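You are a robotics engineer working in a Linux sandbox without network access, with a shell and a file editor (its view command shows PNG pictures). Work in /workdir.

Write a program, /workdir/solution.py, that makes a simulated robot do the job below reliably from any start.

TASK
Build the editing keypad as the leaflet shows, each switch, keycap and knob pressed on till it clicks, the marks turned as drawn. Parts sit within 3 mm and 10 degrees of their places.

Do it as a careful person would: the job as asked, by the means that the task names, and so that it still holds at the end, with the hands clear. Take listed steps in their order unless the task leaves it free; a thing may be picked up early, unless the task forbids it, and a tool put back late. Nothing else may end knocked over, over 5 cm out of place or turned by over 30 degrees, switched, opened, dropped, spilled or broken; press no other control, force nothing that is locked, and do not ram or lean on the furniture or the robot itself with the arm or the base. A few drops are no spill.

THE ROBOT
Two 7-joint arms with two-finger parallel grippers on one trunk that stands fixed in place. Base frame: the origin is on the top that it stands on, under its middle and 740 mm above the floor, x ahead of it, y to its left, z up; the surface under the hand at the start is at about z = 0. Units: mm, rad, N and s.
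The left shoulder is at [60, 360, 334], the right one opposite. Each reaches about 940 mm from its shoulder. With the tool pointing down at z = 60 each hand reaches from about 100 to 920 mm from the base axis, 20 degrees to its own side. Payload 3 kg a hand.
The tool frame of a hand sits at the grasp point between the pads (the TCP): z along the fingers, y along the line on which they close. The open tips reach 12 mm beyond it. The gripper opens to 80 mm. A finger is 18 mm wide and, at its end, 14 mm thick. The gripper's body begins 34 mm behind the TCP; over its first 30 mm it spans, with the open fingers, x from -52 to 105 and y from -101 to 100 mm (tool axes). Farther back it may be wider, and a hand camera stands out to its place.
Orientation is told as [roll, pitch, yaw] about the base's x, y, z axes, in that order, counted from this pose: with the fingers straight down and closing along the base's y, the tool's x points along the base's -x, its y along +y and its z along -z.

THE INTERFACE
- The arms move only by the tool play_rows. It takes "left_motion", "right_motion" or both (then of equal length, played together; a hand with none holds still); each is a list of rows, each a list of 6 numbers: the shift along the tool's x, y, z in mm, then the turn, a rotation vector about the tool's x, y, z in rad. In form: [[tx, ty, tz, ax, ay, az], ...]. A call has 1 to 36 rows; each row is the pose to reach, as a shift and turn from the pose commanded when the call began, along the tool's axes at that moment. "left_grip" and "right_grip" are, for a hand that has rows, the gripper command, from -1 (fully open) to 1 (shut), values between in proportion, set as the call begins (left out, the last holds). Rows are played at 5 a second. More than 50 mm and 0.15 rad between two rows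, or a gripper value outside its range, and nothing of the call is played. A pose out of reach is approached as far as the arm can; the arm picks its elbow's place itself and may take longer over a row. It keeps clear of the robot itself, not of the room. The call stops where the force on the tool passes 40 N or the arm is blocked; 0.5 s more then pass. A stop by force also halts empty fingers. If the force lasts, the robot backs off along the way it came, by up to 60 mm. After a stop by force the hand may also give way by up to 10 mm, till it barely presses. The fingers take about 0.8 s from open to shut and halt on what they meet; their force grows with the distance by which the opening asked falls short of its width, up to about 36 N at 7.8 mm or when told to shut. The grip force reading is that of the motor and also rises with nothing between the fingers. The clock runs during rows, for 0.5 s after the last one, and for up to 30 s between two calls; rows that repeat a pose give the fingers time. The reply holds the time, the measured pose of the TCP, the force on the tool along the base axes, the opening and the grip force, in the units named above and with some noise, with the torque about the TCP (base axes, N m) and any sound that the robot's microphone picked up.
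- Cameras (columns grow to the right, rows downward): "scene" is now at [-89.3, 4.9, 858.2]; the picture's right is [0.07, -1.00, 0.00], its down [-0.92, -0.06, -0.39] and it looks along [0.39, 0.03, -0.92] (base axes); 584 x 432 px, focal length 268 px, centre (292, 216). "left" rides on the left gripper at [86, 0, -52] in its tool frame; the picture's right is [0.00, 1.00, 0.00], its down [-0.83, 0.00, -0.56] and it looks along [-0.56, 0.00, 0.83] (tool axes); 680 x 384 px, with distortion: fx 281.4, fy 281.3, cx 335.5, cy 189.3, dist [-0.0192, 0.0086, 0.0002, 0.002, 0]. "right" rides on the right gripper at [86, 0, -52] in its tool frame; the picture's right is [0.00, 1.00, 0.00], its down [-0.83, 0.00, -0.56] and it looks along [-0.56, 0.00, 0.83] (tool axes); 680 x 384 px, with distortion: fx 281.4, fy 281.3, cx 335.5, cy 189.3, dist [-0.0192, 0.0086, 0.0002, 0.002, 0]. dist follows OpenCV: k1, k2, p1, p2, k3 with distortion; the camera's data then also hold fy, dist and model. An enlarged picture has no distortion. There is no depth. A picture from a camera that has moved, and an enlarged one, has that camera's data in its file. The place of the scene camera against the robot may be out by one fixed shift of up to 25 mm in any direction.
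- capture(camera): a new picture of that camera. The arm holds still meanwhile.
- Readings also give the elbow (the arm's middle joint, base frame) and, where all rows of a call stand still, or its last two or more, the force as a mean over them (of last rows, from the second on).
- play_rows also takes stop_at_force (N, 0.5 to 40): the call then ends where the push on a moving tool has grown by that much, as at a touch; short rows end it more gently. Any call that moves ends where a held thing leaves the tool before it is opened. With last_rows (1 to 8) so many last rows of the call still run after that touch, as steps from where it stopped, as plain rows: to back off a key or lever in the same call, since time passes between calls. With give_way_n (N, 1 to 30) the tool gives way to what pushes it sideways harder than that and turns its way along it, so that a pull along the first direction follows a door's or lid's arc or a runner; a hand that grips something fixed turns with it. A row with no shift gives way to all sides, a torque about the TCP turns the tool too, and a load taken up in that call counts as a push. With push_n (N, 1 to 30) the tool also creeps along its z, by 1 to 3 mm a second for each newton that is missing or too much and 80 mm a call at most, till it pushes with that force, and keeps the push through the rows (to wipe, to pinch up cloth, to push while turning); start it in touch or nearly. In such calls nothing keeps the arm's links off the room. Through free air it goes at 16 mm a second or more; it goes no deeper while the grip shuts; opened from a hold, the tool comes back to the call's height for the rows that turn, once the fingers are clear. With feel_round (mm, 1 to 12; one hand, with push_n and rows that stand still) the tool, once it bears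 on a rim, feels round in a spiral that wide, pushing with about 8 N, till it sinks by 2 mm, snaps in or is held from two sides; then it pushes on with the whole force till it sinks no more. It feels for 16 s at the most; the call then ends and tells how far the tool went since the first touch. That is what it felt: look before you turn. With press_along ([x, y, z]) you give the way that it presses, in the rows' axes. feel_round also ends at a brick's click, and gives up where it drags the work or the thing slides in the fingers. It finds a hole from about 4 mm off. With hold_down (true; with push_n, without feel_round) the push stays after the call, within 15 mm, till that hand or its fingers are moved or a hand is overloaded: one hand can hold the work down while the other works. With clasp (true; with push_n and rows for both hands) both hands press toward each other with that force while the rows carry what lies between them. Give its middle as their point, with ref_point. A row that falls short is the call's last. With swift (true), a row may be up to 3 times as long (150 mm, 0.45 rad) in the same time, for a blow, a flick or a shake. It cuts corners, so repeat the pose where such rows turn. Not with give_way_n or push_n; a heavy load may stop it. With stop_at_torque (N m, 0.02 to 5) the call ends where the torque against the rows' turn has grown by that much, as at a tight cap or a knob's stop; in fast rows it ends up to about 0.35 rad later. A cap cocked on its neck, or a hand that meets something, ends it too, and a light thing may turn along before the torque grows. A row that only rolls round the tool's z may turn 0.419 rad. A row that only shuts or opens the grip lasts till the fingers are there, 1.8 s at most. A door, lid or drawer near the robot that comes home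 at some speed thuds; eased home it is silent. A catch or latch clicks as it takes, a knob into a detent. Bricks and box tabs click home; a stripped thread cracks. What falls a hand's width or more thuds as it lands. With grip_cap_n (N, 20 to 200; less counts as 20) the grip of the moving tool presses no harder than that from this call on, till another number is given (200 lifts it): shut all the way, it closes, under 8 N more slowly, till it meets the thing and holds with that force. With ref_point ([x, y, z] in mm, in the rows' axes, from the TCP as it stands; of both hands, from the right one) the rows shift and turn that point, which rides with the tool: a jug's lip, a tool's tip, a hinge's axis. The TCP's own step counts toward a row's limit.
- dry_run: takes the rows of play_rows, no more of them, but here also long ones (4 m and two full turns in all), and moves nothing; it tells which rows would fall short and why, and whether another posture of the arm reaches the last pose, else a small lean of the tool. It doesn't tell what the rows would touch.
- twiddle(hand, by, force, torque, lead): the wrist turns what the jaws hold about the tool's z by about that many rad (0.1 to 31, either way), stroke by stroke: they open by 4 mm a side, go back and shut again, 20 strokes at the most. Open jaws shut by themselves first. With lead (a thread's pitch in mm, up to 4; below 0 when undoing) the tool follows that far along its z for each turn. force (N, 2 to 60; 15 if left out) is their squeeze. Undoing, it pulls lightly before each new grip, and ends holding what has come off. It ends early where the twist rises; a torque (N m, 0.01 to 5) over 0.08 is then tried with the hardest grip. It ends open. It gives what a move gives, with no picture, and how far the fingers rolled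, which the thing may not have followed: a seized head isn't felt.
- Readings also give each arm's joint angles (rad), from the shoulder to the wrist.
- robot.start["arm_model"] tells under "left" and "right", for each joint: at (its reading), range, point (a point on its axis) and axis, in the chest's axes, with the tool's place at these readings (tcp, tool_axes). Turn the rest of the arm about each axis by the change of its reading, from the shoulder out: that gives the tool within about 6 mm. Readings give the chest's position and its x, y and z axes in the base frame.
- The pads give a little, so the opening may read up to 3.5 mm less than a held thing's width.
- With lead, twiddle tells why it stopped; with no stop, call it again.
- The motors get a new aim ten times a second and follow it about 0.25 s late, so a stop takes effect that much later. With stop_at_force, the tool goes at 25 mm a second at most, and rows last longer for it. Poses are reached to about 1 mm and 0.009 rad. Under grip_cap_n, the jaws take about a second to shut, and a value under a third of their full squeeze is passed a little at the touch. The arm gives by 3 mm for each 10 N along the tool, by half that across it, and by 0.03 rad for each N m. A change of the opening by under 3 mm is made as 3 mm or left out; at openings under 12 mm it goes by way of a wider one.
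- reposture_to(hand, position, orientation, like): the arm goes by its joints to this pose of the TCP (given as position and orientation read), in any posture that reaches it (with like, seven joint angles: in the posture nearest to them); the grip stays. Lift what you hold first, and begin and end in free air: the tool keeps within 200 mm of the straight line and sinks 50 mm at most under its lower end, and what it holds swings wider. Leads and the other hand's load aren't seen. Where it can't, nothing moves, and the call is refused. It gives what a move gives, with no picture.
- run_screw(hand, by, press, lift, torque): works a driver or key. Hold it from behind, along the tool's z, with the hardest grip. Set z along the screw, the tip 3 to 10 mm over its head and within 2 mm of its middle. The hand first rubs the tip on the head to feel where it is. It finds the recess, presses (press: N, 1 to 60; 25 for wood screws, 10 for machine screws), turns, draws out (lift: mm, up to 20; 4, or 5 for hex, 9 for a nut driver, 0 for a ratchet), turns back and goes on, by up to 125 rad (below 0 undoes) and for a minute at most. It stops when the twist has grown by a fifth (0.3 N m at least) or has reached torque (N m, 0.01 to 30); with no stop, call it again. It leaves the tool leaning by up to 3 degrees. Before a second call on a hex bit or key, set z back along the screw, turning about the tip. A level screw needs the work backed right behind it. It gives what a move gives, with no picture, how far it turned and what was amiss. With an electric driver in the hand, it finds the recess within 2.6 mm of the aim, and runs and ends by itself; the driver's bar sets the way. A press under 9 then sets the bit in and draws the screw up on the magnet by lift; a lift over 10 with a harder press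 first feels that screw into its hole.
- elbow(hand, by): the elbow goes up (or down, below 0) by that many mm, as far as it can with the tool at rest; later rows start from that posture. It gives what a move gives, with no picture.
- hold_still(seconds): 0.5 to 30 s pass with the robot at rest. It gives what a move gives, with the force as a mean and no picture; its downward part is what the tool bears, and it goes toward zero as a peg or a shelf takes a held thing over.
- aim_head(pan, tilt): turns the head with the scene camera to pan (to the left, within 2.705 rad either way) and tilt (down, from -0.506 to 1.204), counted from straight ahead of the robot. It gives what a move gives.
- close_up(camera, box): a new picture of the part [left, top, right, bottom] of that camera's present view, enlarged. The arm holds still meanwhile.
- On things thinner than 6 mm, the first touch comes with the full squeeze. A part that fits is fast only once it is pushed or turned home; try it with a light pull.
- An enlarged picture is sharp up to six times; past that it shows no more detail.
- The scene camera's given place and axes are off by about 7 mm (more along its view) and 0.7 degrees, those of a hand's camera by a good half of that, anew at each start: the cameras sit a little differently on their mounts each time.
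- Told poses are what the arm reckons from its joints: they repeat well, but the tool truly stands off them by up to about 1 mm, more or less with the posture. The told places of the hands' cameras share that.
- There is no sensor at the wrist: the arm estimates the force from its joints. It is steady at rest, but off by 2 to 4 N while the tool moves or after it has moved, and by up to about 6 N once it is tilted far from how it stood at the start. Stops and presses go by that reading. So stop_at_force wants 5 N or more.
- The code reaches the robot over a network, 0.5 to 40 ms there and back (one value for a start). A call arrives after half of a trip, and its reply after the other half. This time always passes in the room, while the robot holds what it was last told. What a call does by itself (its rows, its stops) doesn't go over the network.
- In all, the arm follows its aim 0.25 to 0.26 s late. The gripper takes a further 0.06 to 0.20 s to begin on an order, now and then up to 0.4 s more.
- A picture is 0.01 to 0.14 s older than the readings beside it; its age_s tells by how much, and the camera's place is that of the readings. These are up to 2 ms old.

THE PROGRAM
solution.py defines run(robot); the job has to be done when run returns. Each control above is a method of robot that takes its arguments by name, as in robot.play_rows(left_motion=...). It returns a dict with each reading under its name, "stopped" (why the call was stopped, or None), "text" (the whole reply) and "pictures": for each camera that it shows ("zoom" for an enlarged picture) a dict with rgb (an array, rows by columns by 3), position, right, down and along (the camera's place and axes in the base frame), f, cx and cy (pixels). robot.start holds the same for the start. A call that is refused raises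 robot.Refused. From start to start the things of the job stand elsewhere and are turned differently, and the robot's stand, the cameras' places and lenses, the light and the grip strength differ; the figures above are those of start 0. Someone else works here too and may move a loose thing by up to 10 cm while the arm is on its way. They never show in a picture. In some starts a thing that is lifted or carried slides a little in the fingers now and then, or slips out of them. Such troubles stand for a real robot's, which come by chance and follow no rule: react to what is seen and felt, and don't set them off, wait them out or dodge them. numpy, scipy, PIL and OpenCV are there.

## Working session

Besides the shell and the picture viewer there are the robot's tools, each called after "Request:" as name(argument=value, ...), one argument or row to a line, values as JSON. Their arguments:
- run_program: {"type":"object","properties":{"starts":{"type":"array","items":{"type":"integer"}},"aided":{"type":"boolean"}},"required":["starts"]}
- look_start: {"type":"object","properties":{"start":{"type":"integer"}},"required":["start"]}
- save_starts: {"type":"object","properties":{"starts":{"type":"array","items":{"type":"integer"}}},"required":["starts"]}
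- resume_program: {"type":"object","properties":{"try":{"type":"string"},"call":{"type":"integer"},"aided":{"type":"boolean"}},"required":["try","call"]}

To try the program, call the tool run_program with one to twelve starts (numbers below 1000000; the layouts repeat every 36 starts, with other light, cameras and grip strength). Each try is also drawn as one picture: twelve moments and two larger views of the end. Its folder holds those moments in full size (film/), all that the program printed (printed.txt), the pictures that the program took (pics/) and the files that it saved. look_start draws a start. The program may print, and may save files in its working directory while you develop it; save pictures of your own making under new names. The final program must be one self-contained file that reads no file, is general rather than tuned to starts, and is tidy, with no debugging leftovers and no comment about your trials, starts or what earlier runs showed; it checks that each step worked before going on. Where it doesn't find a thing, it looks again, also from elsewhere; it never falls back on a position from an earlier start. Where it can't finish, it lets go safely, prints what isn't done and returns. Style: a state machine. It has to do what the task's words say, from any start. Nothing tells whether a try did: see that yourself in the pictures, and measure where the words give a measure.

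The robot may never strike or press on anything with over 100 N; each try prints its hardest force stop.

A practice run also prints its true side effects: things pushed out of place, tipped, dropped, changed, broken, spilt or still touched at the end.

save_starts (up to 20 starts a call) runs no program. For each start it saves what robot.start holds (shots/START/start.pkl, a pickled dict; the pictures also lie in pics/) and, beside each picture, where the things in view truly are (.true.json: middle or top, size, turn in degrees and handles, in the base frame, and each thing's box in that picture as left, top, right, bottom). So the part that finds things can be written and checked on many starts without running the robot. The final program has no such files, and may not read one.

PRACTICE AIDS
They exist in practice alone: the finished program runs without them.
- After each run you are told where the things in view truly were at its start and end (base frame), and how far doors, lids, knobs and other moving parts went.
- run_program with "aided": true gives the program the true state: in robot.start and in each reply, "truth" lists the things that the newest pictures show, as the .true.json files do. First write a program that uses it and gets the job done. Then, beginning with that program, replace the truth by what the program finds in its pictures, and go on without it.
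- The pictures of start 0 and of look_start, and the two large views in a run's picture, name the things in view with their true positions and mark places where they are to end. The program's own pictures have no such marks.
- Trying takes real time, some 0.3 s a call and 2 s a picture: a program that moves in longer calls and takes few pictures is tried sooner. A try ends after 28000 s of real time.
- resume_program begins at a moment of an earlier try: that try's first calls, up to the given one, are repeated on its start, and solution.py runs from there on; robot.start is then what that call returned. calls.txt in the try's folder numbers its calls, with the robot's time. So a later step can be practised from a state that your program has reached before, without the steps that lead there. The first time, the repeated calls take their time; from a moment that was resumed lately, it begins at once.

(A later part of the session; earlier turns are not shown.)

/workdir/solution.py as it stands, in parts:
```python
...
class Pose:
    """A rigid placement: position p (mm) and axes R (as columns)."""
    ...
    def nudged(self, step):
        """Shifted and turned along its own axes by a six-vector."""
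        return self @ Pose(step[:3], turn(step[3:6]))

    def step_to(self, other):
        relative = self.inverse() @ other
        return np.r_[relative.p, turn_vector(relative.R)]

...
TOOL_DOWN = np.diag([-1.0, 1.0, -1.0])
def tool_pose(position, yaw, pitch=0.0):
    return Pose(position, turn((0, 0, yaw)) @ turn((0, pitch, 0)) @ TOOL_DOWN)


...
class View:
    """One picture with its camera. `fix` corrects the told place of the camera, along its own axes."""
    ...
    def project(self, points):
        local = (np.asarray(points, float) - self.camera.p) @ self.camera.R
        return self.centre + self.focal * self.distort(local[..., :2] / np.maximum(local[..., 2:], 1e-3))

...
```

```bash
cd /workdir && cat dev/exp.py && cat solution.py | tail -120 && cat dev/mont.py
```

```text
import pickle
np.set_printoptions(precision=2,suppress=True,linewidth=200)
FIX=np.array([-0.35,2.563,0.89,-0.002,0.007,-0.003])
def read_pose(o,h): return Pose(o[h+'_position'],Rotation.from_euler('xyz',o[h+'_orientation']).as_matrix()@TOOL_DOWN)
class B:
    def __init__(s,robot,h):
        s.r=robot; s.h=h; s.cmd=read_pose(robot.start,h); s.o=robot.start
        s.pic=robot.start['pictures'][h]; s.mount=s.cmd.inverse()@View(s.pic).told
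    def show(s,tag,o):
        h=s.h; s.o=o
        extra=[l for l in o['text'].split('\n') if not l.startswith(('left_','right_','chest','head','time','left joints','right joints'))]
        if tag: print(f"  {tag} t={o['time']} p={o[h+'_position']} o={o[h+'_orientation']} F={o[h+'_contact_force']} w={o[h+'_width']} g={o[h+'_gripper_force']}",extra)
    def move(s,pose,tag='',width=None,step=45,hold=0,**kw):
        d=s.cmd.step_to(pose); n=int(max(1,np.ceil(np.linalg.norm(d[:3])/step),np.ceil(np.linalg.norm(d[3:])/.14)))
        rows=[list(d*(i+1)/n) for i in range(n)]; rows+=[rows[-1]]*hold
        k={s.h+'_motion':rows}
        if width is not None: k[s.h+'_grip']=1-width/40
        o=s.r.play_rows(**k,**kw); s.show(tag or ('!' if o['stopped'] else ''),o)
        s.cmd=read_pose(o,s.h) if o['stopped'] or 'push_n' in kw else pose
        return o
    def now(s): return read_pose(s.o,s.h)
    def look(s,pts,margin):
        v=View(s.pic); v.camera=s.now()@s.mount; uv=v.project(np.array(pts)); m=margin*v.scale(np.mean(pts,0))
        lo,hi=uv.min(0)-m,uv.max(0)+m; c=(lo+hi)/2; hw=max((hi-lo)[0]/2,(hi-lo)[1]/2*680/384,57); hw=min(hw,339); half=np.array([hw,hw*384/680]); c=np.clip(c,half,v.size-half)
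        o=s.r.close_up(camera=s.h,box=[int(x) for x in np.r_[c-half,c+half]])
        return View(o['pictures']['zoom'],FIX)
    def tool(s,v): return v.told@s.mount.inverse()
HOLES=Shape([],[at_height(square(SOCKET_HALF)+c,PLATE_Z) for c in SOCKETS],DARK,1.5)
FREE=np.array([5,5,3,1e-5,1e-5,1.])
def pick(b,kind,P,yaw,tyaw,tips=None,cap=None):
    tips=kind.tips if tips is None else tips
    tyaw=tyaw+wrap(np.radians(yaw)-tyaw,QUARTER)
    b.move(tool_pose([*b.cmd.p[:2],90],b.cmd.yaw),width=kind.width+12)
    b.move(tool_pose([*P,90],tyaw)); b.move(tool_pose([*P,55],tyaw),hold=2)
    v1=b.look([[*P,8]],20); p,e=fit([v1],kind.shape,Pose.flat(*P,.5,np.radians(yaw)),reaches=(2,1,.5,.3))
    print(' hover',p.p,np.degrees(p.yaw),agreement(e,p),agreement(e,p,False))
    if kind is not KNOB: tyaw+=wrap(p.yaw-tyaw,QUARTER)
    b.move(tool_pose([*p.p[:2],12.5+tips],tyaw),'down',hold=2)
    v2=b.look([[*P,8]],16); p,e=fit([v1,v2],kind.shape,p,FREE)
    print(' two views',p.p,np.degrees(p.yaw),agreement(e,p),agreement(e,p,False),'in tool',(b.tool(v2).inverse()@p).p)
    b.move(b.cmd,'shut',width=0,hold=2,**({'grip_cap_n':cap} if cap else {}))
    held=b.tool(v2).inverse()@p
    b.move(b.cmd.moved(UP*70),'up')
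    return held
def inhand(b,v,kind,held):
    T=b.tool(v); g=T@held; g2=T@Pose(held.p*[1,0,1],held.R)
    p,e=fit([v],kind.shape,g2,np.array([1,1,.05,.03,.03,.03]))
    p3,e3=fit([v],kind.shape,p,np.array([1,1,2,.03,.03,.03]),(.5,.3))
    print(' in hand',held.p,(T.inverse()@p).p,g.step_to(p)[3:]*57.3,agreement(e,p),agreement(e,p,False),'free z',(T.inverse()@p3).p)
    return T.inverse()@p
def settle(b,pose):
    b.move(pose,hold=2)
    for _ in range(2):
        err=pose.p-b.now().p
        if np.linalg.norm(err[:2])<0.15: break
        b.move(b.cmd.moved(err*[1,1,0]),hold=2)
    print('  settled',b.now().p-pose.p)
def approach(b,T,hs=(8,6,4,2)):
    c=np.zeros(3)
    for h in hs:
        b.move(T.moved(c+UP*h),step=2,stop_at_force=10); e=b.now().p-T.p-UP*h; c-=0.7*e*[1,1,0]
    print('  approach',e)
def place(b,kind,held,case,xy,z,off,how,k):
    cy=case.yaw+np.pi
    tgt=case([*xy,z])
    b.move(tool_pose([*tgt[:2],100],cy)); b.move(tool_pose([*tgt[:2],z+44],cy),hold=2)
    v=b.look([tgt,b.now()(held.p),b.now()([0,0,0])],22)
    if kind is SWITCH:
        c,e=fit([v],Shape([],HOLES.marks[k:],DARK,1.5),case,np.array([3,3,.01,1e-5,1e-5,.02]))
    elif kind is KNOB:
        c,e=fit([v],Shape([Solid((disc(3)+xy,26),(disc(3)+xy,37),(disc(2)+xy,38))]),case,np.array([3,3,.01,1e-5,1e-5,.001]))
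    else:
        c,e=fit([v],Shape([],[at_height(square(3.47)+SOCKETS[j],30.8) for j in range(k,5)],TEAL),case,np.array([3,3,.01,1e-5,1e-5,.02]))
    print(' case',c.p,np.degrees(c.yaw),agreement(e,c),agreement(e,c,False))
    held=inhand(b,v,kind,held)
    tgt=c([xy[0]+off[0],xy[1]+off[1],z-.45])
    T=tool_pose([0,0,0],c.yaw+np.pi); T=T.moved(tgt-T(held.p)); print(' contact at',T.p, 'bottom z = tcp -',held.p[2])
    approach(b,T)
    if how=='rows':
        for dz,f in ((22,6),(4,12),(6,20),(6,30)):
            o=b.move(b.cmd.moved(-UP*dz),f'rows {f}',step=1.5,stop_at_force=f)
            if 'heard' in o: break
    elif how=='give':
        for dz,f in ((22,6),(4,12),(6,20),(6,30)):
            o=b.move(b.cmd.moved(-UP*dz),f'give {f}',step=1.5,stop_at_force=f,give_way_n=2)
            if 'heard' in o: break
    else:
        b.move(b.cmd.moved(-UP*1.5))
        b.move(b.cmd,'feel',hold=3,push_n=22,feel_round=2.5)
    b.look([tgt],20)
    b.move(b.cmd,'open',width=kind.width+8,hold=1)
    b.move(b.cmd.moved(UP*45),hold=2); b.cmd=b.now()
    v=b.look([tgt],20)
    best=max([fit([v],Shape([],kind.shape.marks,kind.shape.contrast) if kind is not KNOB else kind.shape,c@Pose.flat(*xy,z-dz),np.array([.1,.1,5,.01,.01,.05]),(2,1,.5,.3)) for dz in np.arange(0,16,2.)],key=lambda r:agreement(r[1],r[0],kind is not KNOB))
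    p,e=best
    print(' after',(c.inverse()@p).p,p.tilt,agreement(e,p,kind is not KNOB))


import pickle
np.set_printoptions(precision=2,suppress=True,linewidth=200)
FIX=np.array([-0.35,2.563,0.89,-0.002,0.007,-0.003])
def read_pose(o,h): return Pose(o[h+'_position'],Rotation.from_euler('xyz',o[h+'_orientation']).as_matrix()@TOOL_DOWN)
class B:
    def __init__(s,robot,h):
        s.r=robot; s.h=h; s.cmd=read_pose(robot.start,h); s.o=robot.start
        s.pic=robot.start['pictures'][h]; s.mount=s.cmd.inverse()@View(s.pic).told
    def show(s,tag,o):
        h=s.h; s.o=o
        extra=[l for l in o['text'].split('\n') if not l.startswith(('left_','right_','chest','head','time','left joints','right joints'))]
        if tag: print(f"  {tag} t={o['time']} p={o[h+'_position']} o={o[h+'_orientation']} F={o[h+'_contact_force']} w={o[h+'_width']} g={o[h+'_gripper_force']}",extra)
    def move(s,pose,tag='',width=None,step=45,hold=0,**kw):
        d=s.cmd.step_to(pose); n=int(max(1,np.ceil(np.linalg.norm(d[:3])/step),np.ceil(np.linalg.norm(d[3:])/.14)))
        rows=[list(d*(i+1)/n) for i in range(n)]; rows+=[rows[-1]]*hold
        k={s.h+'_motion':rows}
        if width is not None: k[s.h+'_grip']=1-width/40
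        o=s.r.play_rows(**k,**kw); s.show(tag or ('!' if o['stopped'] else ''),o)
        s.cmd=read_pose(o,s.h) if o['stopped'] or 'push_n' in kw else pose
        return o
    def now(s): return read_pose(s.o,s.h)
    def look(s,pts,margin):
        v=View(s.pic); v.camera=s.now()@s.mount; uv=v.project(np.array(pts)); m=margin*v.scale(np.mean(pts,0))
        lo,hi=uv.min(0)-m,uv.max(0)+m; c=(lo+hi)/2; hw=max((hi-lo)[0]/2,(hi-lo)[1]/2*680/384,57); hw=min(hw,339); half=np.array([hw,hw*384/680]); c=np.clip(c,half,v.size-half)
        o=s.r.close_up(camera=s.h,box=[int(x) for x in np.r_[c-half,c+half]])
        return View(o['pictures']['zoom'],FIX)
    def tool(s,v): return v.told@s.mount.inverse()
HOLES=Shape([],[at_height(square(SOCKET_HALF)+c,PLATE_Z) for c in SOCKETS],DARK,1.5)
FREE=np.array([5,5,3,1e-5,1e-5,1.])
def pick(b,kind,P,yaw,tyaw,tips=None,cap=None):
    tips=kind.tips if tips is None else tips
    tyaw=tyaw+wrap(np.radians(yaw)-tyaw,QUARTER)
    b.move(tool_pose([*b.cmd.p[:2],90],b.cmd.yaw),width=kind.width+12)
    b.move(tool_pose([*P,90],tyaw)); b.move(tool_pose([*P,55],tyaw),hold=2)
    v1=b.look([[*P,8]],20); p,e=fit([v1],kind.shape,Pose.flat(*P,.5,np.radians(yaw)),reaches=(2,1,.5,.3))
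    print(' hover',p.p,np.degrees(p.yaw),agreement(e,p),agreement(e,p,False))
    if kind is not KNOB: tyaw+=wrap(p.yaw-tyaw,QUARTER)
    b.move(tool_pose([*p.p[:2],12.5+tips],tyaw),'down',hold=2)
    v2=b.look([[*P,8]],16); p,e=fit([v1,v2],kind.shape,p,FREE)
    print(' two views',p.p,np.degrees(p.yaw),agreement(e,p),agreement(e,p,False),'in tool',(b.tool(v2).inverse()@p).p)
    b.move(b.cmd,'shut',width=0,hold=2,**({'grip_cap_n':cap} if cap else {}))
    held=b.tool(v2).inverse()@p
    b.move(b.cmd.moved(UP*70),'up')
    return held
def inhand(b,v,kind,held):
    T=b.tool(v); g=T@held; g2=T@Pose(held.p*[1,0,1],held.R)
    p,e=fit([v],kind.shape,g2,np.array([1,1,.05,.03,.03,.03]))
    p3,e3=fit([v],kind.shape,p,np.array([1,1,2,.03,.03,.03]),(.5,.3))
    print(' in hand',held.p,(T.inverse()@p).p,g.step_to(p)[3:]*57.3,agreement(e,p),agreement(e,p,False),'free z',(T.inverse()@p3).p)
    return T.inverse()@p
def settle(b,pose):
    b.move(pose,hold=2)
    for _ in range(2):
        err=pose.p-b.now().p
        if np.linalg.norm(err[:2])<0.15: break
        b.move(b.cmd.moved(err*[1,1,0]),hold=2)
    print('  settled',b.now().p-pose.p)
def approach(b,T,hs=(8,6,4,2)):
    c=np.zeros(3)
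    for h in hs:
        b.move(T.moved(c+UP*h),step=2,stop_at_force=10); e=b.now().p-T.p-UP*h; c-=0.7*e*[1,1,0]
    print('  approach',e)
def place(b,kind,held,case,xy,z,off,how,k):
    cy=case.yaw+np.pi
    tgt=case([*xy,z])
    b.move(tool_pose([*tgt[:2],100],cy)); b.move(tool_pose([*tgt[:2],z+44],cy),hold=2)
    v=b.look([tgt,b.now()(held.p),b.now()([0,0,0])],22)
    if kind is SWITCH:
        c,e=fit([v],Shape([],HOLES.marks[k:],DARK,1.5),case,np.array([3,3,.01,1e-5,1e-5,.02]))
    elif kind is KNOB:
        c,e=fit([v],Shape([Solid((disc(3)+xy,26),(disc(3)+xy,37),(disc(2)+xy,38))]),case,np.array([3,3,.01,1e-5,1e-5,.001]))
    else:
        c,e=fit([v],Shape([],[at_height(square(3.47)+SOCKETS[j],30.8) for j in range(k,5)],TEAL),case,np.array([3,3,.01,1e-5,1e-5,.02]))
    print(' case',c.p,np.degrees(c.yaw),agreement(e,c),agreement(e,c,False))
    held=inhand(b,v,kind,held)
    tgt=c([xy[0]+off[0],xy[1]+off[1],z-.45])
    T=tool_pose([0,0,0],c.yaw+np.pi); T=T.moved(tgt-T(held.p)); print(' contact at',T.p, 'bottom z = tcp -',held.p[2])
    approach(b,T)
    if how=='rows':
        for dz,f in ((22,6),(4,12),(6,20),(6,30)):
            o=b.move(b.cmd.moved(-UP*dz),f'rows {f}',step=1.5,stop_at_force=f)
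            if 'heard' in o: break
    elif how=='give':
        for dz,f in ((22,6),(4,12),(6,20),(6,30)):
            o=b.move(b.cmd.moved(-UP*dz),f'give {f}',step=1.5,stop_at_force=f,give_way_n=2)
            if 'heard' in o: break
    else:
        b.move(b.cmd.moved(-UP*1.5))
        b.move(b.cmd,'feel',hold=3,push_n=22,feel_round=2.5)
    b.look([tgt],20)
    b.move(b.cmd,'open',width=kind.width+8,hold=1)
    b.move(b.cmd.moved(UP*45),hold=2); b.cmd=b.now()
    v=b.look([tgt],20)
    best=max([fit([v],Shape([],kind.shape.marks,kind.shape.contrast) if kind is not KNOB else kind.shape,c@Pose.flat(*xy,z-dz),np.array([.1,.1,5,.01,.01,.05]),(2,1,.5,.3)) for dz in np.arange(0,16,2.)],key=lambda r:agreement(r[1],r[0],kind is not KNOB))
    p,e=best
    print(' after',(c.inverse()@p).p,p.tilt,agreement(e,p,kind is not KNOB))
def run(robot):
    b=B(robot,'left'); r=B(robot,'right')
    b.move(tool_pose([400,330,240],0)); r.move(tool_pose([400,-400,250],0))
    case=Pose.flat(335.5,165.8,.45,-2.88)
    b.move(tool_pose([380,100,120],0))
    trials=[((395,63),3,0,(0,0),'rows'),((264,43),-21,1,(1.0,0),'give'),((371,290),124,2,(0,1.2),'feel'),((411,303),-102,3,(1.5,1),'feel'),((219,35),57,4,(0,0),'rows')]
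    for P,yaw,k,off,how in trials:
        print('TRIAL',k,off,how)
        held=pick(b,SWITCH,P,yaw,0)
        place(b,SWITCH,held,case,SOCKETS[k],24,off,how,k)
    K={k.name.split()[0]:k for k in KINDS}
    trials=[('red',(329,53),46,0,(0,0),'rows'),('yellow',(361,-44),42,1,(0.8,0),'rows'),('blue',(292,-79),65,2,(0,1.5),'rows'),('black',(382,-91),94,3,(1.5,1),'feel'),('purple',(258,-16),99,4,(-1.5,0),'give')]
    for n,P,yaw,k,off,how in trials:
        print('TRIAL',n,off,how)
        held=pick(b,K[n],P,yaw,0)
        place(b,K[n],held,case,SOCKETS[k],34.5,off,how,k)
    for P,k,off,how,ty in [((382,362),0,(0,0),'rows',0),((232,-184),1,(1.2,0),'rows',-1)]:
        print('TRIAL knob',off,how)
        held=pick(b,KNOB,P,np.degrees(ty),ty)
        place(b,KNOB,held,case,SHAFTS[k],38,off,how,k)
    b.move(b.cmd.moved(UP*60))
    robot.capture(camera='left')
import sys,cv2,numpy as np,glob,os
def mont(files,out,cols=3,scale=1.0):
    ims=[cv2.imread(f) for f in files]
    ims=[cv2.resize(i,None,fx=scale,fy=scale,interpolation=cv2.INTER_AREA) if scale!=1 else i for i in ims]
    H=max(i.shape[0] for i in ims); W=max(i.shape[1] for i in ims)
    rows=(len(ims)+cols-1)//cols
    m=np.zeros((rows*H,cols*W,3),np.uint8)
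    for k,(i,f) in enumerate(zip(ims,files)):
        y,x=k//cols*H,k%cols*W
        m[y:y+i.shape[0],x:x+i.shape[1]]=i
        cv2.putText(m,os.path.basename(f)[:-4],(x+3,y+14),0,0.45,(0,255,255),1)
    cv2.imwrite(out,m)
if __name__=='__main__':
    mont(sys.argv[4:],sys.argv[1],int(sys.argv[2]),float(sys.argv[3]))
```

View /workdir/start0/pics/000_scene.png

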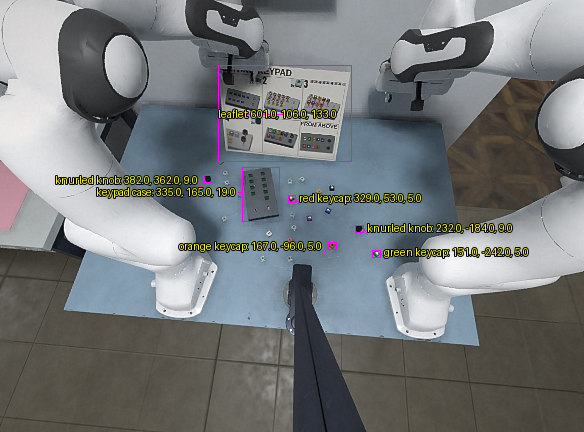

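```bash
cd /workdir && cat runs/010_start0/printed.txt | cut -c1-220 | tail -60; ls runs/010_start0/pics | tail -20; cat shots/0/pics/000_scene.true.json | head -c 2500
```

```text
 hover [382.96 -90.84   0.5 ] 94.63065813346891 1.0 0.5723270440251572
  down t=189.7 p=[382.7, -91.8, 14.3] o=[0.0, 0.002, 0.082] F=[-0.7, 0.8, 1.0] w=30.0 g=0.1 []
 two views [381.69 -90.89   1.71] 94.36457694639857 0.75 0.8544303797468354 in tool [ 0.85  0.93 12.68]
  shut t=191.2 p=[382.7, -91.8, 14.3] o=[0.0, 0.0, 0.082] F=[-0.8, 0.7, 1.2] w=17.1 g=35.9 []
  up t=192.2 p=[382.5, -91.5, 84.5] o=[0.0, 0.002, 0.082] F=[1.3, 0.9, -1.9] w=17.1 g=35.5 []
 case [335.3  165.75   0.45] -165.1515098043824 0.5961538461538461 0.0
 in hand [ 0.85  0.93 12.68] [ 0.93 -0.29 12.68] [ 0.97  0.17 -0.04] 1.0 0.740506329113924 free z [ 0.83 -0.3  12.81]
 contact at [337.67 142.88  47.18] bottom z = tcp - 12.68235370065429
  approach [-0.17  0.12 -0.08]
  feel t=208.4 p=[334.8, 145.6, 45.0] o=[-0.011, 0.003, 0.256] F=[-0.7, 1.7, 4.3] w=17.1 g=35.8 ['the left tool went since the first touch: [-2.7, 2.1, -1.0]', 'heard: snap', 'stopped in row 4 (left hand): it sank and be
  open t=209.6 p=[334.7, 145.6, 44.9] o=[-0.011, 0.003, 0.256] F=[1.8, 0.8, 0.5] w=26.0 g=0.0 []
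 after [ 3.  22.  28.3] 0.0009527029936640163 0.34615384615384615
TRIAL purple (-1.5, 0) give
 hover [259.1  -15.44   0.5 ] 98.51421728134095 0.9411764705882353 0.4779874213836478
  down t=216.1 p=[259.2, -15.6, 13.8] o=[0.0, -0.002, 0.15] F=[1.5, 1.2, 2.7] w=30.0 g=0.0 []
 two views [257.76 -15.77   1.89] 98.65690534595304 0.8235294117647058 0.7658227848101266 in tool [ 1.29 -0.26 11.88]
  shut t=217.5 p=[259.2, -15.6, 13.7] o=[0.0, -0.002, 0.15] F=[1.5, 1.2, 2.7] w=17.1 g=35.8 []
  up t=218.4 p=[259.0, -15.5, 83.8] o=[0.0, -0.002, 0.15] F=[2.1, -0.5, -1.8] w=17.1 g=35.8 []
 case [335.83 165.7    0.45] -164.98313932670905 0.17307692307692307 0.0
 in hand [ 1.29 -0.26 11.88] [ 1.41 -0.29 11.88] [ 0.45  0.33 -0.22] 1.0 0.8734177215189873 free z [ 1.28 -0.32 12.  ]
 contact at [317.22 138.24  46.38] bottom z = tcp - 11.876998124485056
  approach [-0.12 -0.64 -0.28]
  give 6 t=227.8 p=[317.1, 137.6, 48.1] o=[0.0, 0.0, 0.26] F=[1.7, 2.2, 2.0] w=17.1 g=36.5 ["stopped in row 2 (left hand): the force on the tool changed by as much as was asked; the commanded pose now lies on the row's l
  give 12 t=229.0 p=[317.1, 137.5, 48.2] o=[0.0, 0.0, 0.26] F=[0.7, 1.0, 0.3] w=17.1 g=35.9 ["stopped in row 3 (left hand): the force on the tool changed by as much as was asked; the commanded pose now lies on the row's 
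  give 20 t=230.5 p=[317.2, 137.6, 47.8] o=[0.0, 0.0, 0.26] F=[1.7, 0.6, -0.9] w=17.1 g=36.7 ["stopped in row 4 (left hand): the force on the tool changed by as much as was asked; the commanded pose now lies on the row's
  give 30 t=231.8 p=[317.3, 137.5, 47.1] o=[-0.002, -0.002, 0.26] F=[-0.2, 1.2, 18.9] w=17.1 g=35.7 []
  open t=234.0 p=[317.3, 137.5, 47.1] o=[0.0, 0.0, 0.26] F=[0.7, 2.2, 0.2] w=26.0 g=0.1 []
 after [28.   22.   33.81] 0.00011330323561331308 0.17647058823529413
TRIAL knob (0, 0) rows
 hover [382.08 362.15   0.5 ] 21.576605754073285 0.0 0.783625730994152
  down t=240.5 p=[381.7, 362.7, 16.8] o=[0.002, 0.003, 0.0] F=[0.9, 1.8, 0.5] w=34.0 g=0.1 []
 two views [381.93 362.13   0.66] 22.556437312881517 0.0 0.8154761904761905 in tool [-0.39 -0.83 16.12]
  shut t=242.2 p=[381.7, 362.6, 16.9] o=[0.002, 0.003, 0.0] F=[0.9, 1.8, 1.2] w=20.7 g=36.6 []
  up t=243.1 p=[382.1, 362.2, 86.5] o=[0.003, 0.003, 0.0] F=[0.6, 1.5, -1.1] w=20.7 g=35.3 []
 case [335.47 165.46   0.45] -165.0117232474755 0.0 0.21212121212121213
 in hand [-0.39 -0.83 16.12] [-0.61 -0.19 16.12] [0.23 0.07 0.01] 0.0 0.6964285714285714 free z [-0.69 -0.19 16.17]
 contact at [274.84 126.65  54.12] bottom z = tcp - 16.11556625593127
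  approach [-0.74 -0.05  0.18]
  rows 6 t=253.1 p=[274.4, 127.0, 54.7] o=[-0.002, 0.003, 0.26] F=[0.4, 0.1, 1.1] w=20.7 g=35.8 ["stopped in row 3 (left hand): the force on the tool changed by as much as was asked; the commanded pose now lies on the ro
  rows 12 t=254.1 p=[274.4, 126.9, 54.7] o=[-0.002, 0.003, 0.26] F=[0.3, 0.5, 2.6] w=20.7 g=36.1 ["stopped in row 2 (left hand): the force on the tool changed by as much as was asked; the commanded pose now lies on the r
  rows 20 t=255.3 p=[274.3, 126.9, 54.6] o=[-0.002, 0.003, 0.26] F=[1.1, 0.2, 0.6] w=20.7 g=35.6 ["stopped in row 3 (left hand): the force on the tool changed by as much as was asked; the commanded pose now lies on the r
  rows 30 t=256.9 p=[274.3, 127.0, 53.9] o=[0.0, 0.003, 0.26] F=[-0.3, -0.7, 1.0] w=20.9 g=36.2 ["stopped in row 5 (left hand): the force on the tool changed by as much as was asked; the commanded pose now lies on the ro
  open t=258.1 p=[274.3, 126.9, 53.9] o=[0.0, 0.003, 0.26] F=[0.0, -0.9, 0.9] w=31.0 g=0.4 []
 after [68.   22.   30.46] 0.00015336387467649465 0.18023255813953487
TRIAL knob (1.2, 0) rows
 hover [ 232.49 -183.53    0.5 ] -51.11886861310864 0.0 0.7894736842105263
  down t=266.5 p=[232.7, -184.2, 18.4] o=[-0.007, -0.005, -0.997] F=[0.0, 2.7, 0.8] w=35.0 g=0.1 []
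 two views [ 232.21 -183.41    0.93] -55.771872856472704 0.0 0.6046511627906976 in tool [ 1.01 -0.27 17.21]
  shut t=267.9 p=[232.8, -184.1, 18.2] o=[-0.007, -0.005, -0.997] F=[0.0, 2.7, 0.9] w=20.9 g=35.9 []
  up t=268.8 p=[232.5, -182.7, 87.7] o=[-0.002, -0.004, -0.996] F=[0.2, 1.3, -1.1] w=20.9 g=36.4 []
 case [335.06 165.48   0.45] -165.01169151753513 0.0 0.3333333333333333
 in hand [ 1.01 -0.27 17.21] [ 0.42 -0.18 17.22] [0.24 0.45 0.02] 0.0 0.6766467065868264 free z [ 0.21 -0.17 17.37]
 contact at [262.89 169.12  55.22] bottom z = tcp - 17.216452507253052
  approach [0.01 0.48 0.08]
  rows 6 t=279.5 p=[262.9, 169.5, 55.8] o=[0.0, 0.003, 0.258] F=[0.2, 1.4, 0.5] w=20.9 g=36.6 ["stopped in row 3 (left hand): the force on the tool changed by as much as was asked; the commanded pose now lies on the row'
  rows 12 t=280.4 p=[262.9, 169.4, 55.8] o=[0.0, 0.003, 0.258] F=[0.4, 1.6, 0.0] w=20.9 g=36.0 ["stopped in row 2 (left hand): the force on the tool changed by as much as was asked; the commanded pose now lies on the row
  rows 20 t=281.5 p=[263.1, 169.4, 55.6] o=[0.0, 0.003, 0.258] F=[0.8, 0.9, -0.9] w=20.9 g=35.8 ["stopped in row 3 (left hand): the force on the tool changed by as much as was asked; the commanded pose now lies on the ro
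  rows 30 t=283.0 p=[263.3, 169.0, 54.3] o=[-0.002, 0.003, 0.258] F=[1.0, 1.0, 0.1] w=21.1 g=35.7 ["stopped in row 4 (left hand): the force on the tool changed by as much as was asked; the commanded pose now lies on the 
  open t=284.1 p=[263.3, 169.0, 54.3] o=[-0.002, 0.003, 0.258] F=[1.0, 0.8, 0.5] w=31.2 g=0.1 []
 after [ 68.  -22.   31.1] 0.0001372558285896914 0.09883720930232558
257_zoom.json
257_zoom.png
263_zoom.json
263_zoom.png
272_zoom.json
272_zoom.png
276_zoom.json
276_zoom.png
280_zoom.json
280_zoom.png
282_zoom.json
282_zoom.png
287_zoom.json
287_zoom.png
297_zoom.json
297_zoom.png
300_zoom.json
300_zoom.png
302_left.json
302_left.png
{"time_s": 0.0, "things": [{"name": "keypad case", "centre": [335.0, 165.0, 19.0], "size": [190.0, 105.0, 38.0], "yaw": -165.0, "tilt": 0, "foot_top_z": [0.0, 38.0], "box": [242, 167, 279, 221]}, {"name": "green keycap", "centre": [151.0, -242.0, 5.0], "size": [18.0, 18.0, 10.0], "yaw": -49.0, "tilt": 0, "foot_top_z": [0.0, 11.0], "box": [372, 250, 380, 257]}, {"name": "red keycap", "centre": [329.0, 53.0, 5.0], "size": [18.0, 18.0, 10.0], "yaw": 46.0, "tilt": 0, "foot_top_z": [0.0, 11.0], "box": [288, 195, 295, 202]}, {"name": "orange keycap", "centre": [167.0, -96.0, 5.0], "size": [18.0, 18.0, 10.0], "yaw": 144.0, "tilt": 0, "foot_top_z": [0.0, 11.0], "box": [328, 242, 336, 249]}, {"name": "knurled knob", "centre": [382.0, 362.0, 9.0], "size": [22.0, 22.0, 18.0], "yaw": -111.0, "tilt": 0, "foot_top_z": [0.0, 18.0], "box": [204, 175, 211, 182]}, {"name": "knurled knob", "centre": [232.0, -184.0, 9.0], "size": [22.0, 22.0, 18.0], "yaw": 130.0, "tilt": 0, "foot_top_z": [0.0, 18.0], "box": [355, 225, 363, 232]}, {"name": "leaflet", "centre": [601.0, 106.0, 133.0], "size": [420.0, 193.0, 265.0], "yaw": -92.0, "tilt": 0, "foot_top_z":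 [0.0, 265.0], "box": [218, 65, 351, 161]}]}
```

```bash
cd /workdir && python dev/mont.py /tmp/m.png 2 1 runs/010_start0/pics/{257,272,276,280,282,300}_zoom.png; ls runs/010_start0/pics/*.png | tail -14; ls runs/003_start0/pics runs/004_start0/pics | head -80
```

```text
runs/010_start0/pics/238_zoom.png
runs/010_start0/pics/248_zoom.png
runs/010_start0/pics/251_zoom.png
runs/010_start0/pics/255_zoom.png
runs/010_start0/pics/257_zoom.png
runs/010_start0/pics/263_zoom.png
runs/010_start0/pics/272_zoom.png
runs/010_start0/pics/276_zoom.png
runs/010_start0/pics/280_zoom.png
runs/010_start0/pics/282_zoom.png
runs/010_start0/pics/287_zoom.png
runs/010_start0/pics/297_zoom.png
runs/010_start0/pics/300_zoom.png
runs/010_start0/pics/302_left.png
runs/003_start0/pics:
000_left.json
000_left.png
000_right.json
000_right.png
000_scene.json
000_scene.png
005_scene.json
005_scene.png
006_zoom.json
006_zoom.png
007_zoom.json
007_zoom.png
008_zoom.json
008_zoom.png
010_left.json
010_left.png
011_zoom.json
011_zoom.png
013_left.json
013_left.png
015_left.json
015_left.png
016_zoom.json
016_zoom.png
020_left.json
020_left.png
021_zoom.json
021_zoom.png

runs/004_start0/pics:
000_left.json
000_left.png
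000_right.json
000_right.png
000_scene.json
000_scene.png
004_scene.json
004_scene.png
006_scene.json
006_scene.png
007_zoom.json
007_zoom.png
008_zoom.json
008_zoom.png
009_zoom.json
009_zoom.png
010_zoom.json
010_zoom.png
011_zoom.json
011_zoom.png
012_zoom.json
012_zoom.png
016_left.json
016_left.png
017_zoom.json
017_zoom.png
018_zoom.json
018_zoom.png
019_zoom.json
019_zoom.png
022_left.json
022_left.png
023_zoom.json
023_zoom.png
024_zoom.json
024_zoom.png
025_zoom.json
025_zoom.png
028_left.json
028_left.png
029_zoom.json
029_zoom.png
030_zoom.json
030_zoom.png
033_left.json
033_left.png
034_zoom.json
034_zoom.png
036_left.json
```

View /tmp/m.png

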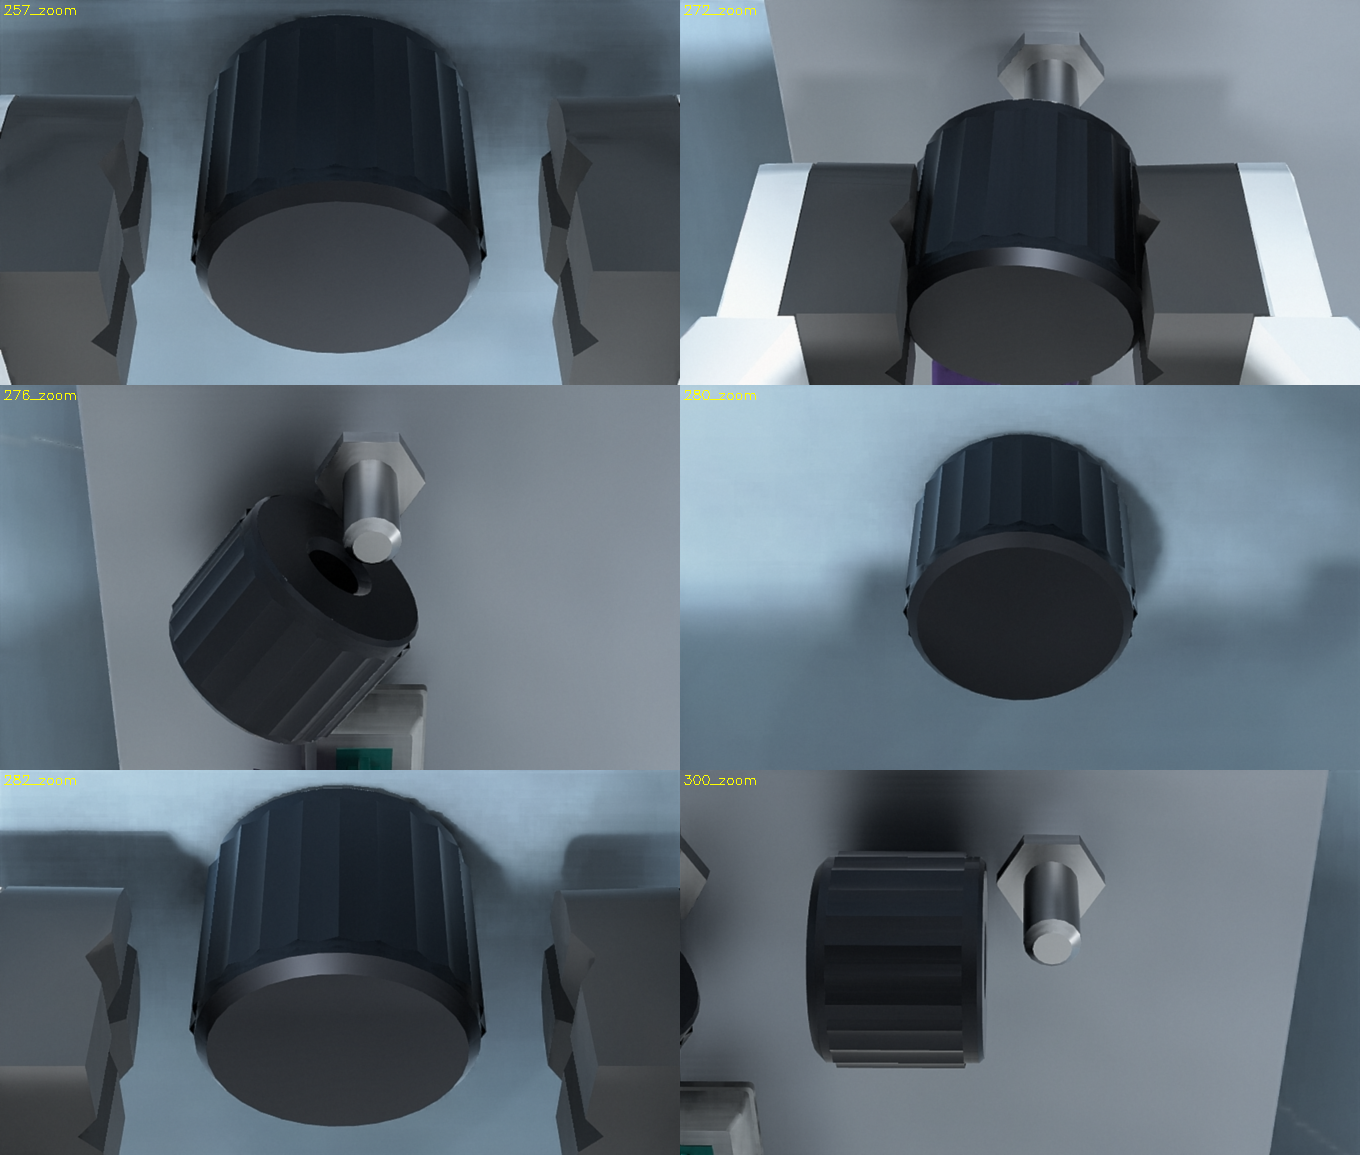

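```bash
cd /workdir && python dev/mont.py /tmp/m.png 3 1 $(for i in 1 2 3 4 5 6 7 8 9; do echo shots/$i/pics/000_scene.png; done); cat dev/t2.py; python - <<'E'
import pickle,numpy as np
s=pickle.load(open('shots/0/start.pkl','rb'))
print(s.keys()); print(s['arm_model']['left']); print({k:(v if k!='rgb' else 0) for k,v in s['pictures']['left'].items()})
E
```

```text
import sys; sys.path.insert(0,'dev')
from vis import *; import pickle
np.set_printoptions(precision=3,suppress=True,linewidth=160)
D=pickle.load(open('runs/005_start0/cal.pkl','rb'))[:26]
V=[View(list(o['pictures'].values())[0]) for o in D]
I=[v.rgb.astype(np.float32).mean(2) for v in V]
def model(g):
    x0,pitch,row,half,hx,hy=g
    Ps,Ns=[],[]
    for y,k in((row,5),(-row,4)):
        for i in range(k):
            P,N=rect_pts(x0+i*pitch,y,half,half,0,5); Ps.append(P); Ns.append(N)
    P,N=rect_pts(0,0,hx,hy,0,30,.95); Ps.append(P); Ns.append(N)
    return np.vstack(Ps),np.vstack(Ns)
x=np.r_[np.zeros(6),335,165,22,np.radians(-165),-71,25,22,7.2,95,52.5,0,0,0,0]
def world(x):
    P,N=model(x[10:16]); R=Rz(x[9]); return P@R.T+x[6:9],N@R.T
def pj(v,x,P):
    uv=v.set(x[:6]).proj(P)
    return uv+(x[16:18] if v.d is None else 0)
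OFF=0.5
for it,reach in enumerate([5,3,1.5,1,0.8,0.8]):
    P,N=world(x); obs=[]
    for v,im in zip(V,I):
        v.set(x[:6]); uv,n=normals(v,P,N); uv=pj(v,x,P)
        sc=v.fx/np.linalg.norm(v.p-x[6:9])
        d,s=edges(im,uv,n,max(2,round(reach*sc)),sign=np.ones(len(P)),off=OFF); 
        d2,s2=edges(im,uv,n,max(2,round(reach*sc)),off=OFF); d[180:]=d2[180:]; s[180:]=s2[180:]*(it>2)
        ok=s>3; obs.append((uv+d[:,None]*n,n,ok,sc))
    def res(x,split=False):
        P,N=world(x); r=[]
        for v,(t,n,ok,sc) in zip(V,obs):
            r.append((((pj(v,x,P)-t)*n).sum(1)/sc)[ok])
        if split: return r
        return np.r_[np.concatenate(r),(x[14:16]-[95,52.5])*.01,x[18:]*.01,(x[10]+71)*.01]
    o=least_squares(res,x,loss='soft_l1',f_scale=0.15,x_scale='jac'); x=o.x
    print(it,x,np.median(np.abs(o.fun)))
# per-view shift
P,N=world(x)
for v,(t,n,ok,sc) in zip(V,obs):
    ok=ok.copy(); ok[180:]=False
    def r(q): 
        Q=(P-x[6:9])@Rz(q[3]).T+x[6:9]+q[:3]
        return (((pj(v,x,Q)-t)*n).sum(1)/sc)[ok]
    o=least_squares(r,np.zeros(4),loss='soft_l1',f_scale=.15)
    print(ok.sum(),o.x*[1,1,1,57.3],np.median(np.abs(o.fun)))
np.save('dev/cal0.npy',x)
dict_keys(['stopped', 'text', 'time', 'left_position', 'left_orientation', 'left_contact_force', 'left_torque', 'left_width', 'left_gripper_force', 'left_joint angles', 'left_elbow', 'right_position', 'right_orientation', 'right_contact_force', 'right_torque', 'right_width', 'right_gripper_force', 'right_joint angles', 'right_elbow', 'chest position', 'chest axes', 'head pan, tilt', 'pictures', 'arm_model'])
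{'at': [0.12409, 0.18169, 0.07837, 2.06699, -0.01815, 0.89361, 0.21345], 'range': [[-2.86234, 2.86234], [-1.72788, 1.72788], [-2.86234, 2.86234], [0.10472, 3.03687], [-2.86234, 2.86234], [-0.57596, 3.12414], [-3.64774, 2.07694]], 'point': [[60.0, 360.0, 0.0], [60.0, 360.0, 0.0], [116.6, 352.9, 310.8], [196.1, 336.5, 296.0], [539.5, 263.9, 119.7], [539.5, 263.9, 119.7], [625.5, 245.4, 12.7]], 'axis': [[0.0, 0.0, -1.0], [0.1238, 0.9923, 0.0], [-0.1792, 0.0224, -0.9836], [0.1998, 0.9797, -0.0141], [-0.7618, 0.1644, 0.6266], [0.211, 0.9775, 0.0], [-0.0001, 0.0, 1.0]], 'slides': [False, False, False, False, False, False, False], 'tcp': [625.5, 245.4, -87.3], 'tool_axes': [[-1.0, -0.0008, -0.0001], [-0.0008, 1.0, 0.0], [0.0001, 0.0, -1.0]]}
{'position': array([539.5, 244.9, 299.1]), 'right': array([3.0e-04, 1.0e+00, 2.3e-03]), 'down': array([ 0.8261, -0.0015,  0.5636]), 'along': array([ 0.5636,  0.0017, -0.8261]), 'f': 281.4, 'cx': 335.5, 'cy': 189.3, 'fy': 281.3, 'dist': array([-0.0192,  0.0086,  0.0002,  0.002 ,  0.    ]), 'model': 'radial', 'age_s': 0.128, 'rgb': 0}
```

View /tmp/m.png

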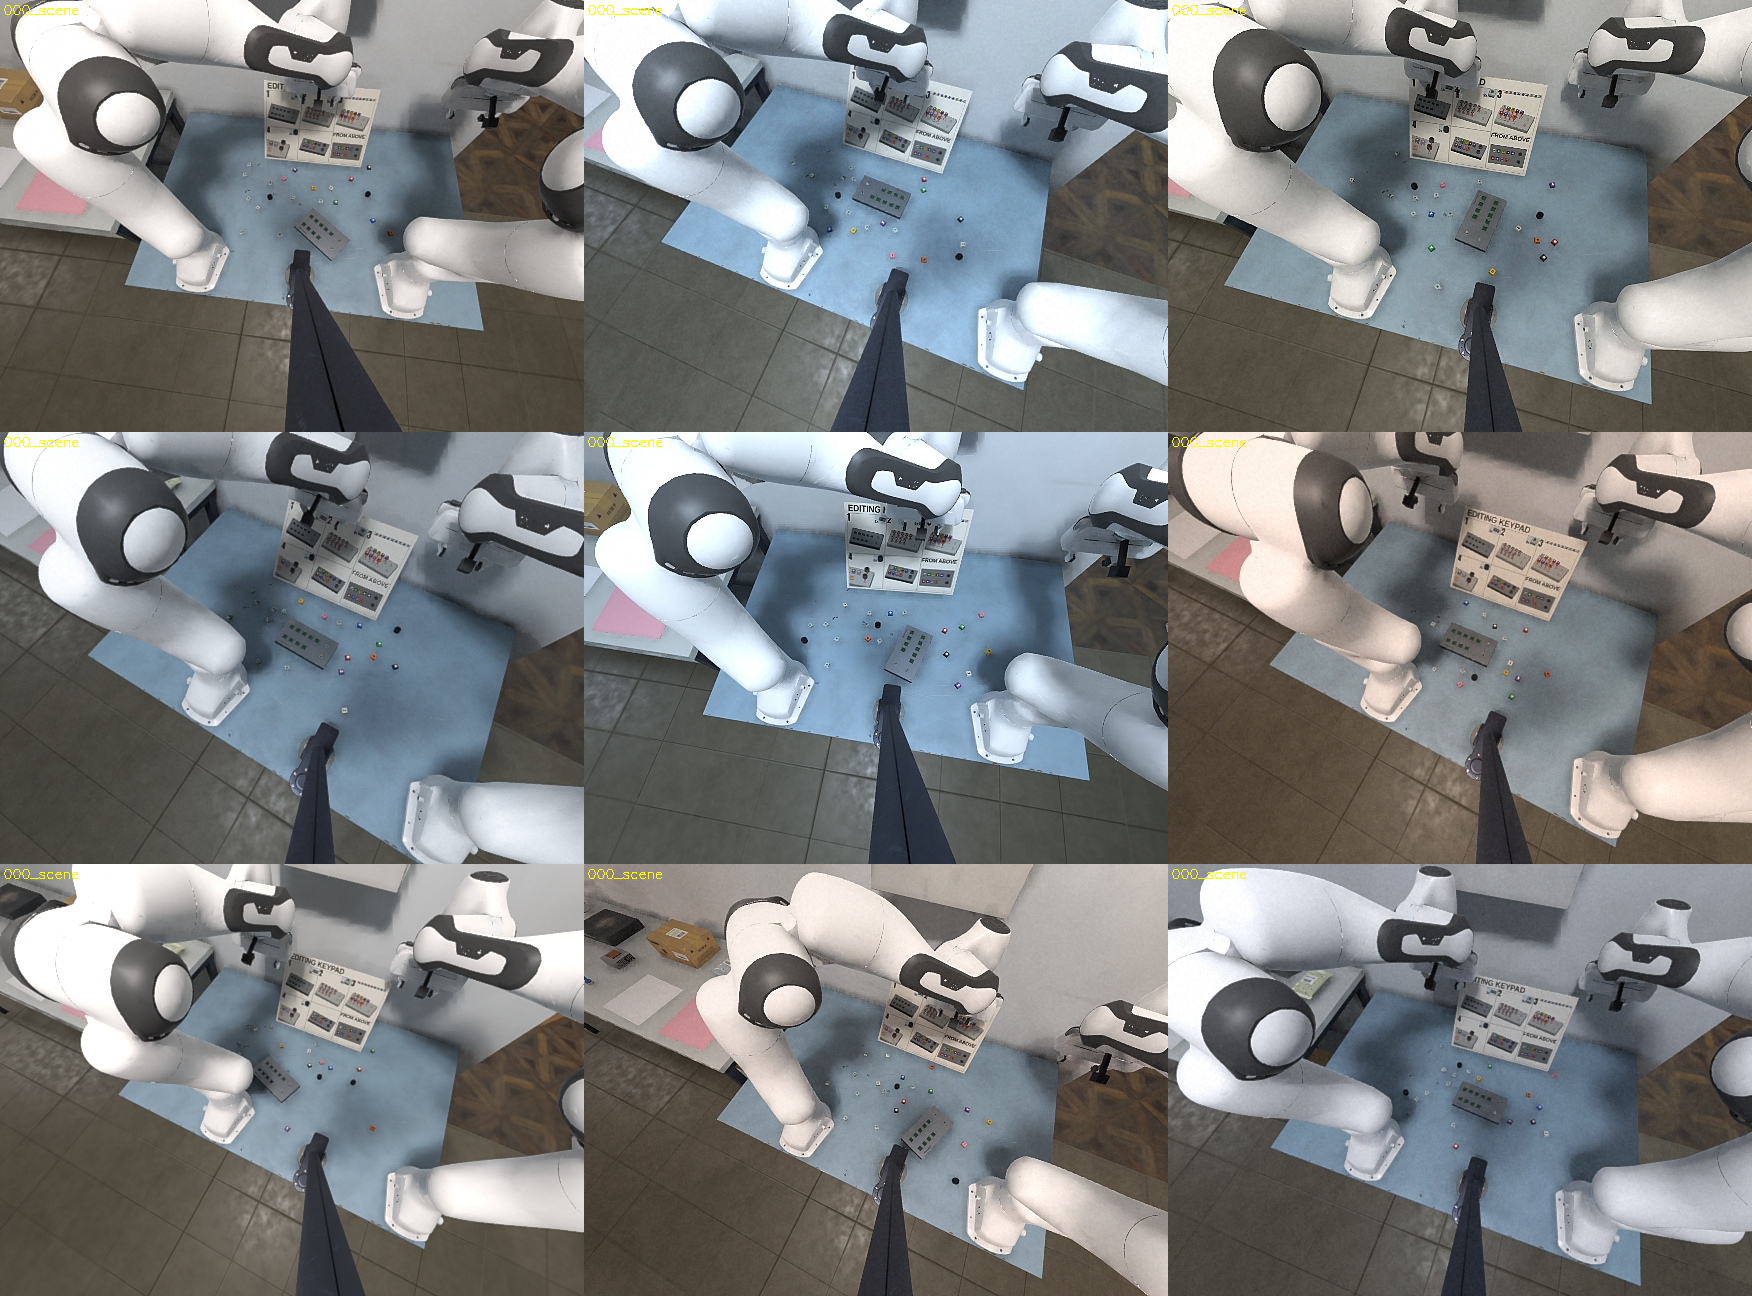

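```bash
cd /workdir && grep -h -o "stopped in row[^]]*" runs/0*/printed.txt | sed 's/row [0-9]*/row N/' | sort | uniq -c | sort -rn | cut -c1-500 | head -20
cat > /tmp/survey_run.py <<'E'

import pickle
def read_pose(o,h): return Pose(o[h+'_position'],Rotation.from_euler('xyz',o[h+'_orientation']).as_matrix()@TOOL_DOWN)
def run(robot):
    cur={h:read_pose(robot.start,h) for h in ('left','right')}
    rows={}
    for h,s in (('left',1),('right',-1)):
        a=cur[h]; b=Pose([min(a.p[0],380),a.p[1],a.p[2]],a.R); c=tool_pose([300,s*620,260],s*0.8)
        r=[]
        for p,q,n in ((a,b,7),(b,c,13)):
            d=p.step_to(q); r+=[list(a.step_to(p.nudged(d*(i+1)/n))) for i in range(n)]
        rows[h+'_motion']=r+[r[-1]]
    o=robot.play_rows(**rows); print(o['stopped'],o['left_position'],o['right_position'],o['left_joint angles'],o['right_joint angles'])
    robot.aim_head(pan=0,tilt=1.2)
    o=robot.capture(camera='scene'); out=[o]; v=View(o['pictures']['scene'])
    uv=v.project([(x,y,0) for x in (-30,600) for y in (-420,620)])
    lo,hi=uv.min(0),uv.max(0); print(lo,hi)
    size=np.array([116,86]); n=np.ceil((hi-lo-12)/(size-12)).astype(int)
    for y in np.linspace(lo[1],hi[1]-size[1],n[1]):
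        for x in np.linspace(lo[0],hi[0]-size[0],n[0]):
            out.append(robot.close_up(camera='scene',box=[int(x),int(y),int(x)+116,int(y)+86]))
    L=[t for o in out for t in o['truth'] if t['name']=='leaflet'] if isinstance(o['truth'],list) else None
    c=v.project(L[0]['centre'] if L else [550,130,133])
    out.append(robot.close_up(camera='scene',box=[int(c[0])-73,int(c[1])-54,int(c[0])+73,int(c[1])+54]))
    pickle.dump([dict(pictures=o['pictures'],truth=o['truth']) for o in out],open('survey.pkl','wb'))
E
cat src/*.py /tmp/survey_run.py > solution.py
```

```text
     29 stopped in row N (left hand): the force on the tool changed by as much as was asked; the commanded pose now lies on the row's line, as far along as the tool got"
      3 stopped in row N (left hand): it sank and bears again, or is held from two sides; the commanded pose is now the measured one'
      1 stopped in row N (left hand): the force on the tool passed its limit at 40 N (the readings are from after the stop); the commanded pose is now the measured one'
      1 stopped in row N (left hand): the force on the tool passed its limit at 40 N (the readings are from after the stop); the commanded pose is now the measured one t 5.8 [
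      1 stopped in row N (left hand): the force on the tool passed its limit at 40 N (the readings are from after the stop); the commanded pose is now the measured one t 0.9 [
      1 stopped in row N (left hand): the force on the tool passed its limit at 40 N (the readings are from after the stop); the commanded pose is now the measured one
      1 stopped in row N (left hand): the force on the tool changed by as much as was asked; the commanded pose now lies on the row's line, as far along as the tool got t 98.3 [
      1 stopped in row N (left hand): the force on the tool changed by as much as was asked; the commanded pose now lies on the row's line, as far along as the tool got
      1 stopped in row N (left hand): the arm was blocked (hand on something outside); the commanded pose is now the measured one t 2.9 [
      1 stopped in row N (left hand)', 'truth', 'pictures'
```

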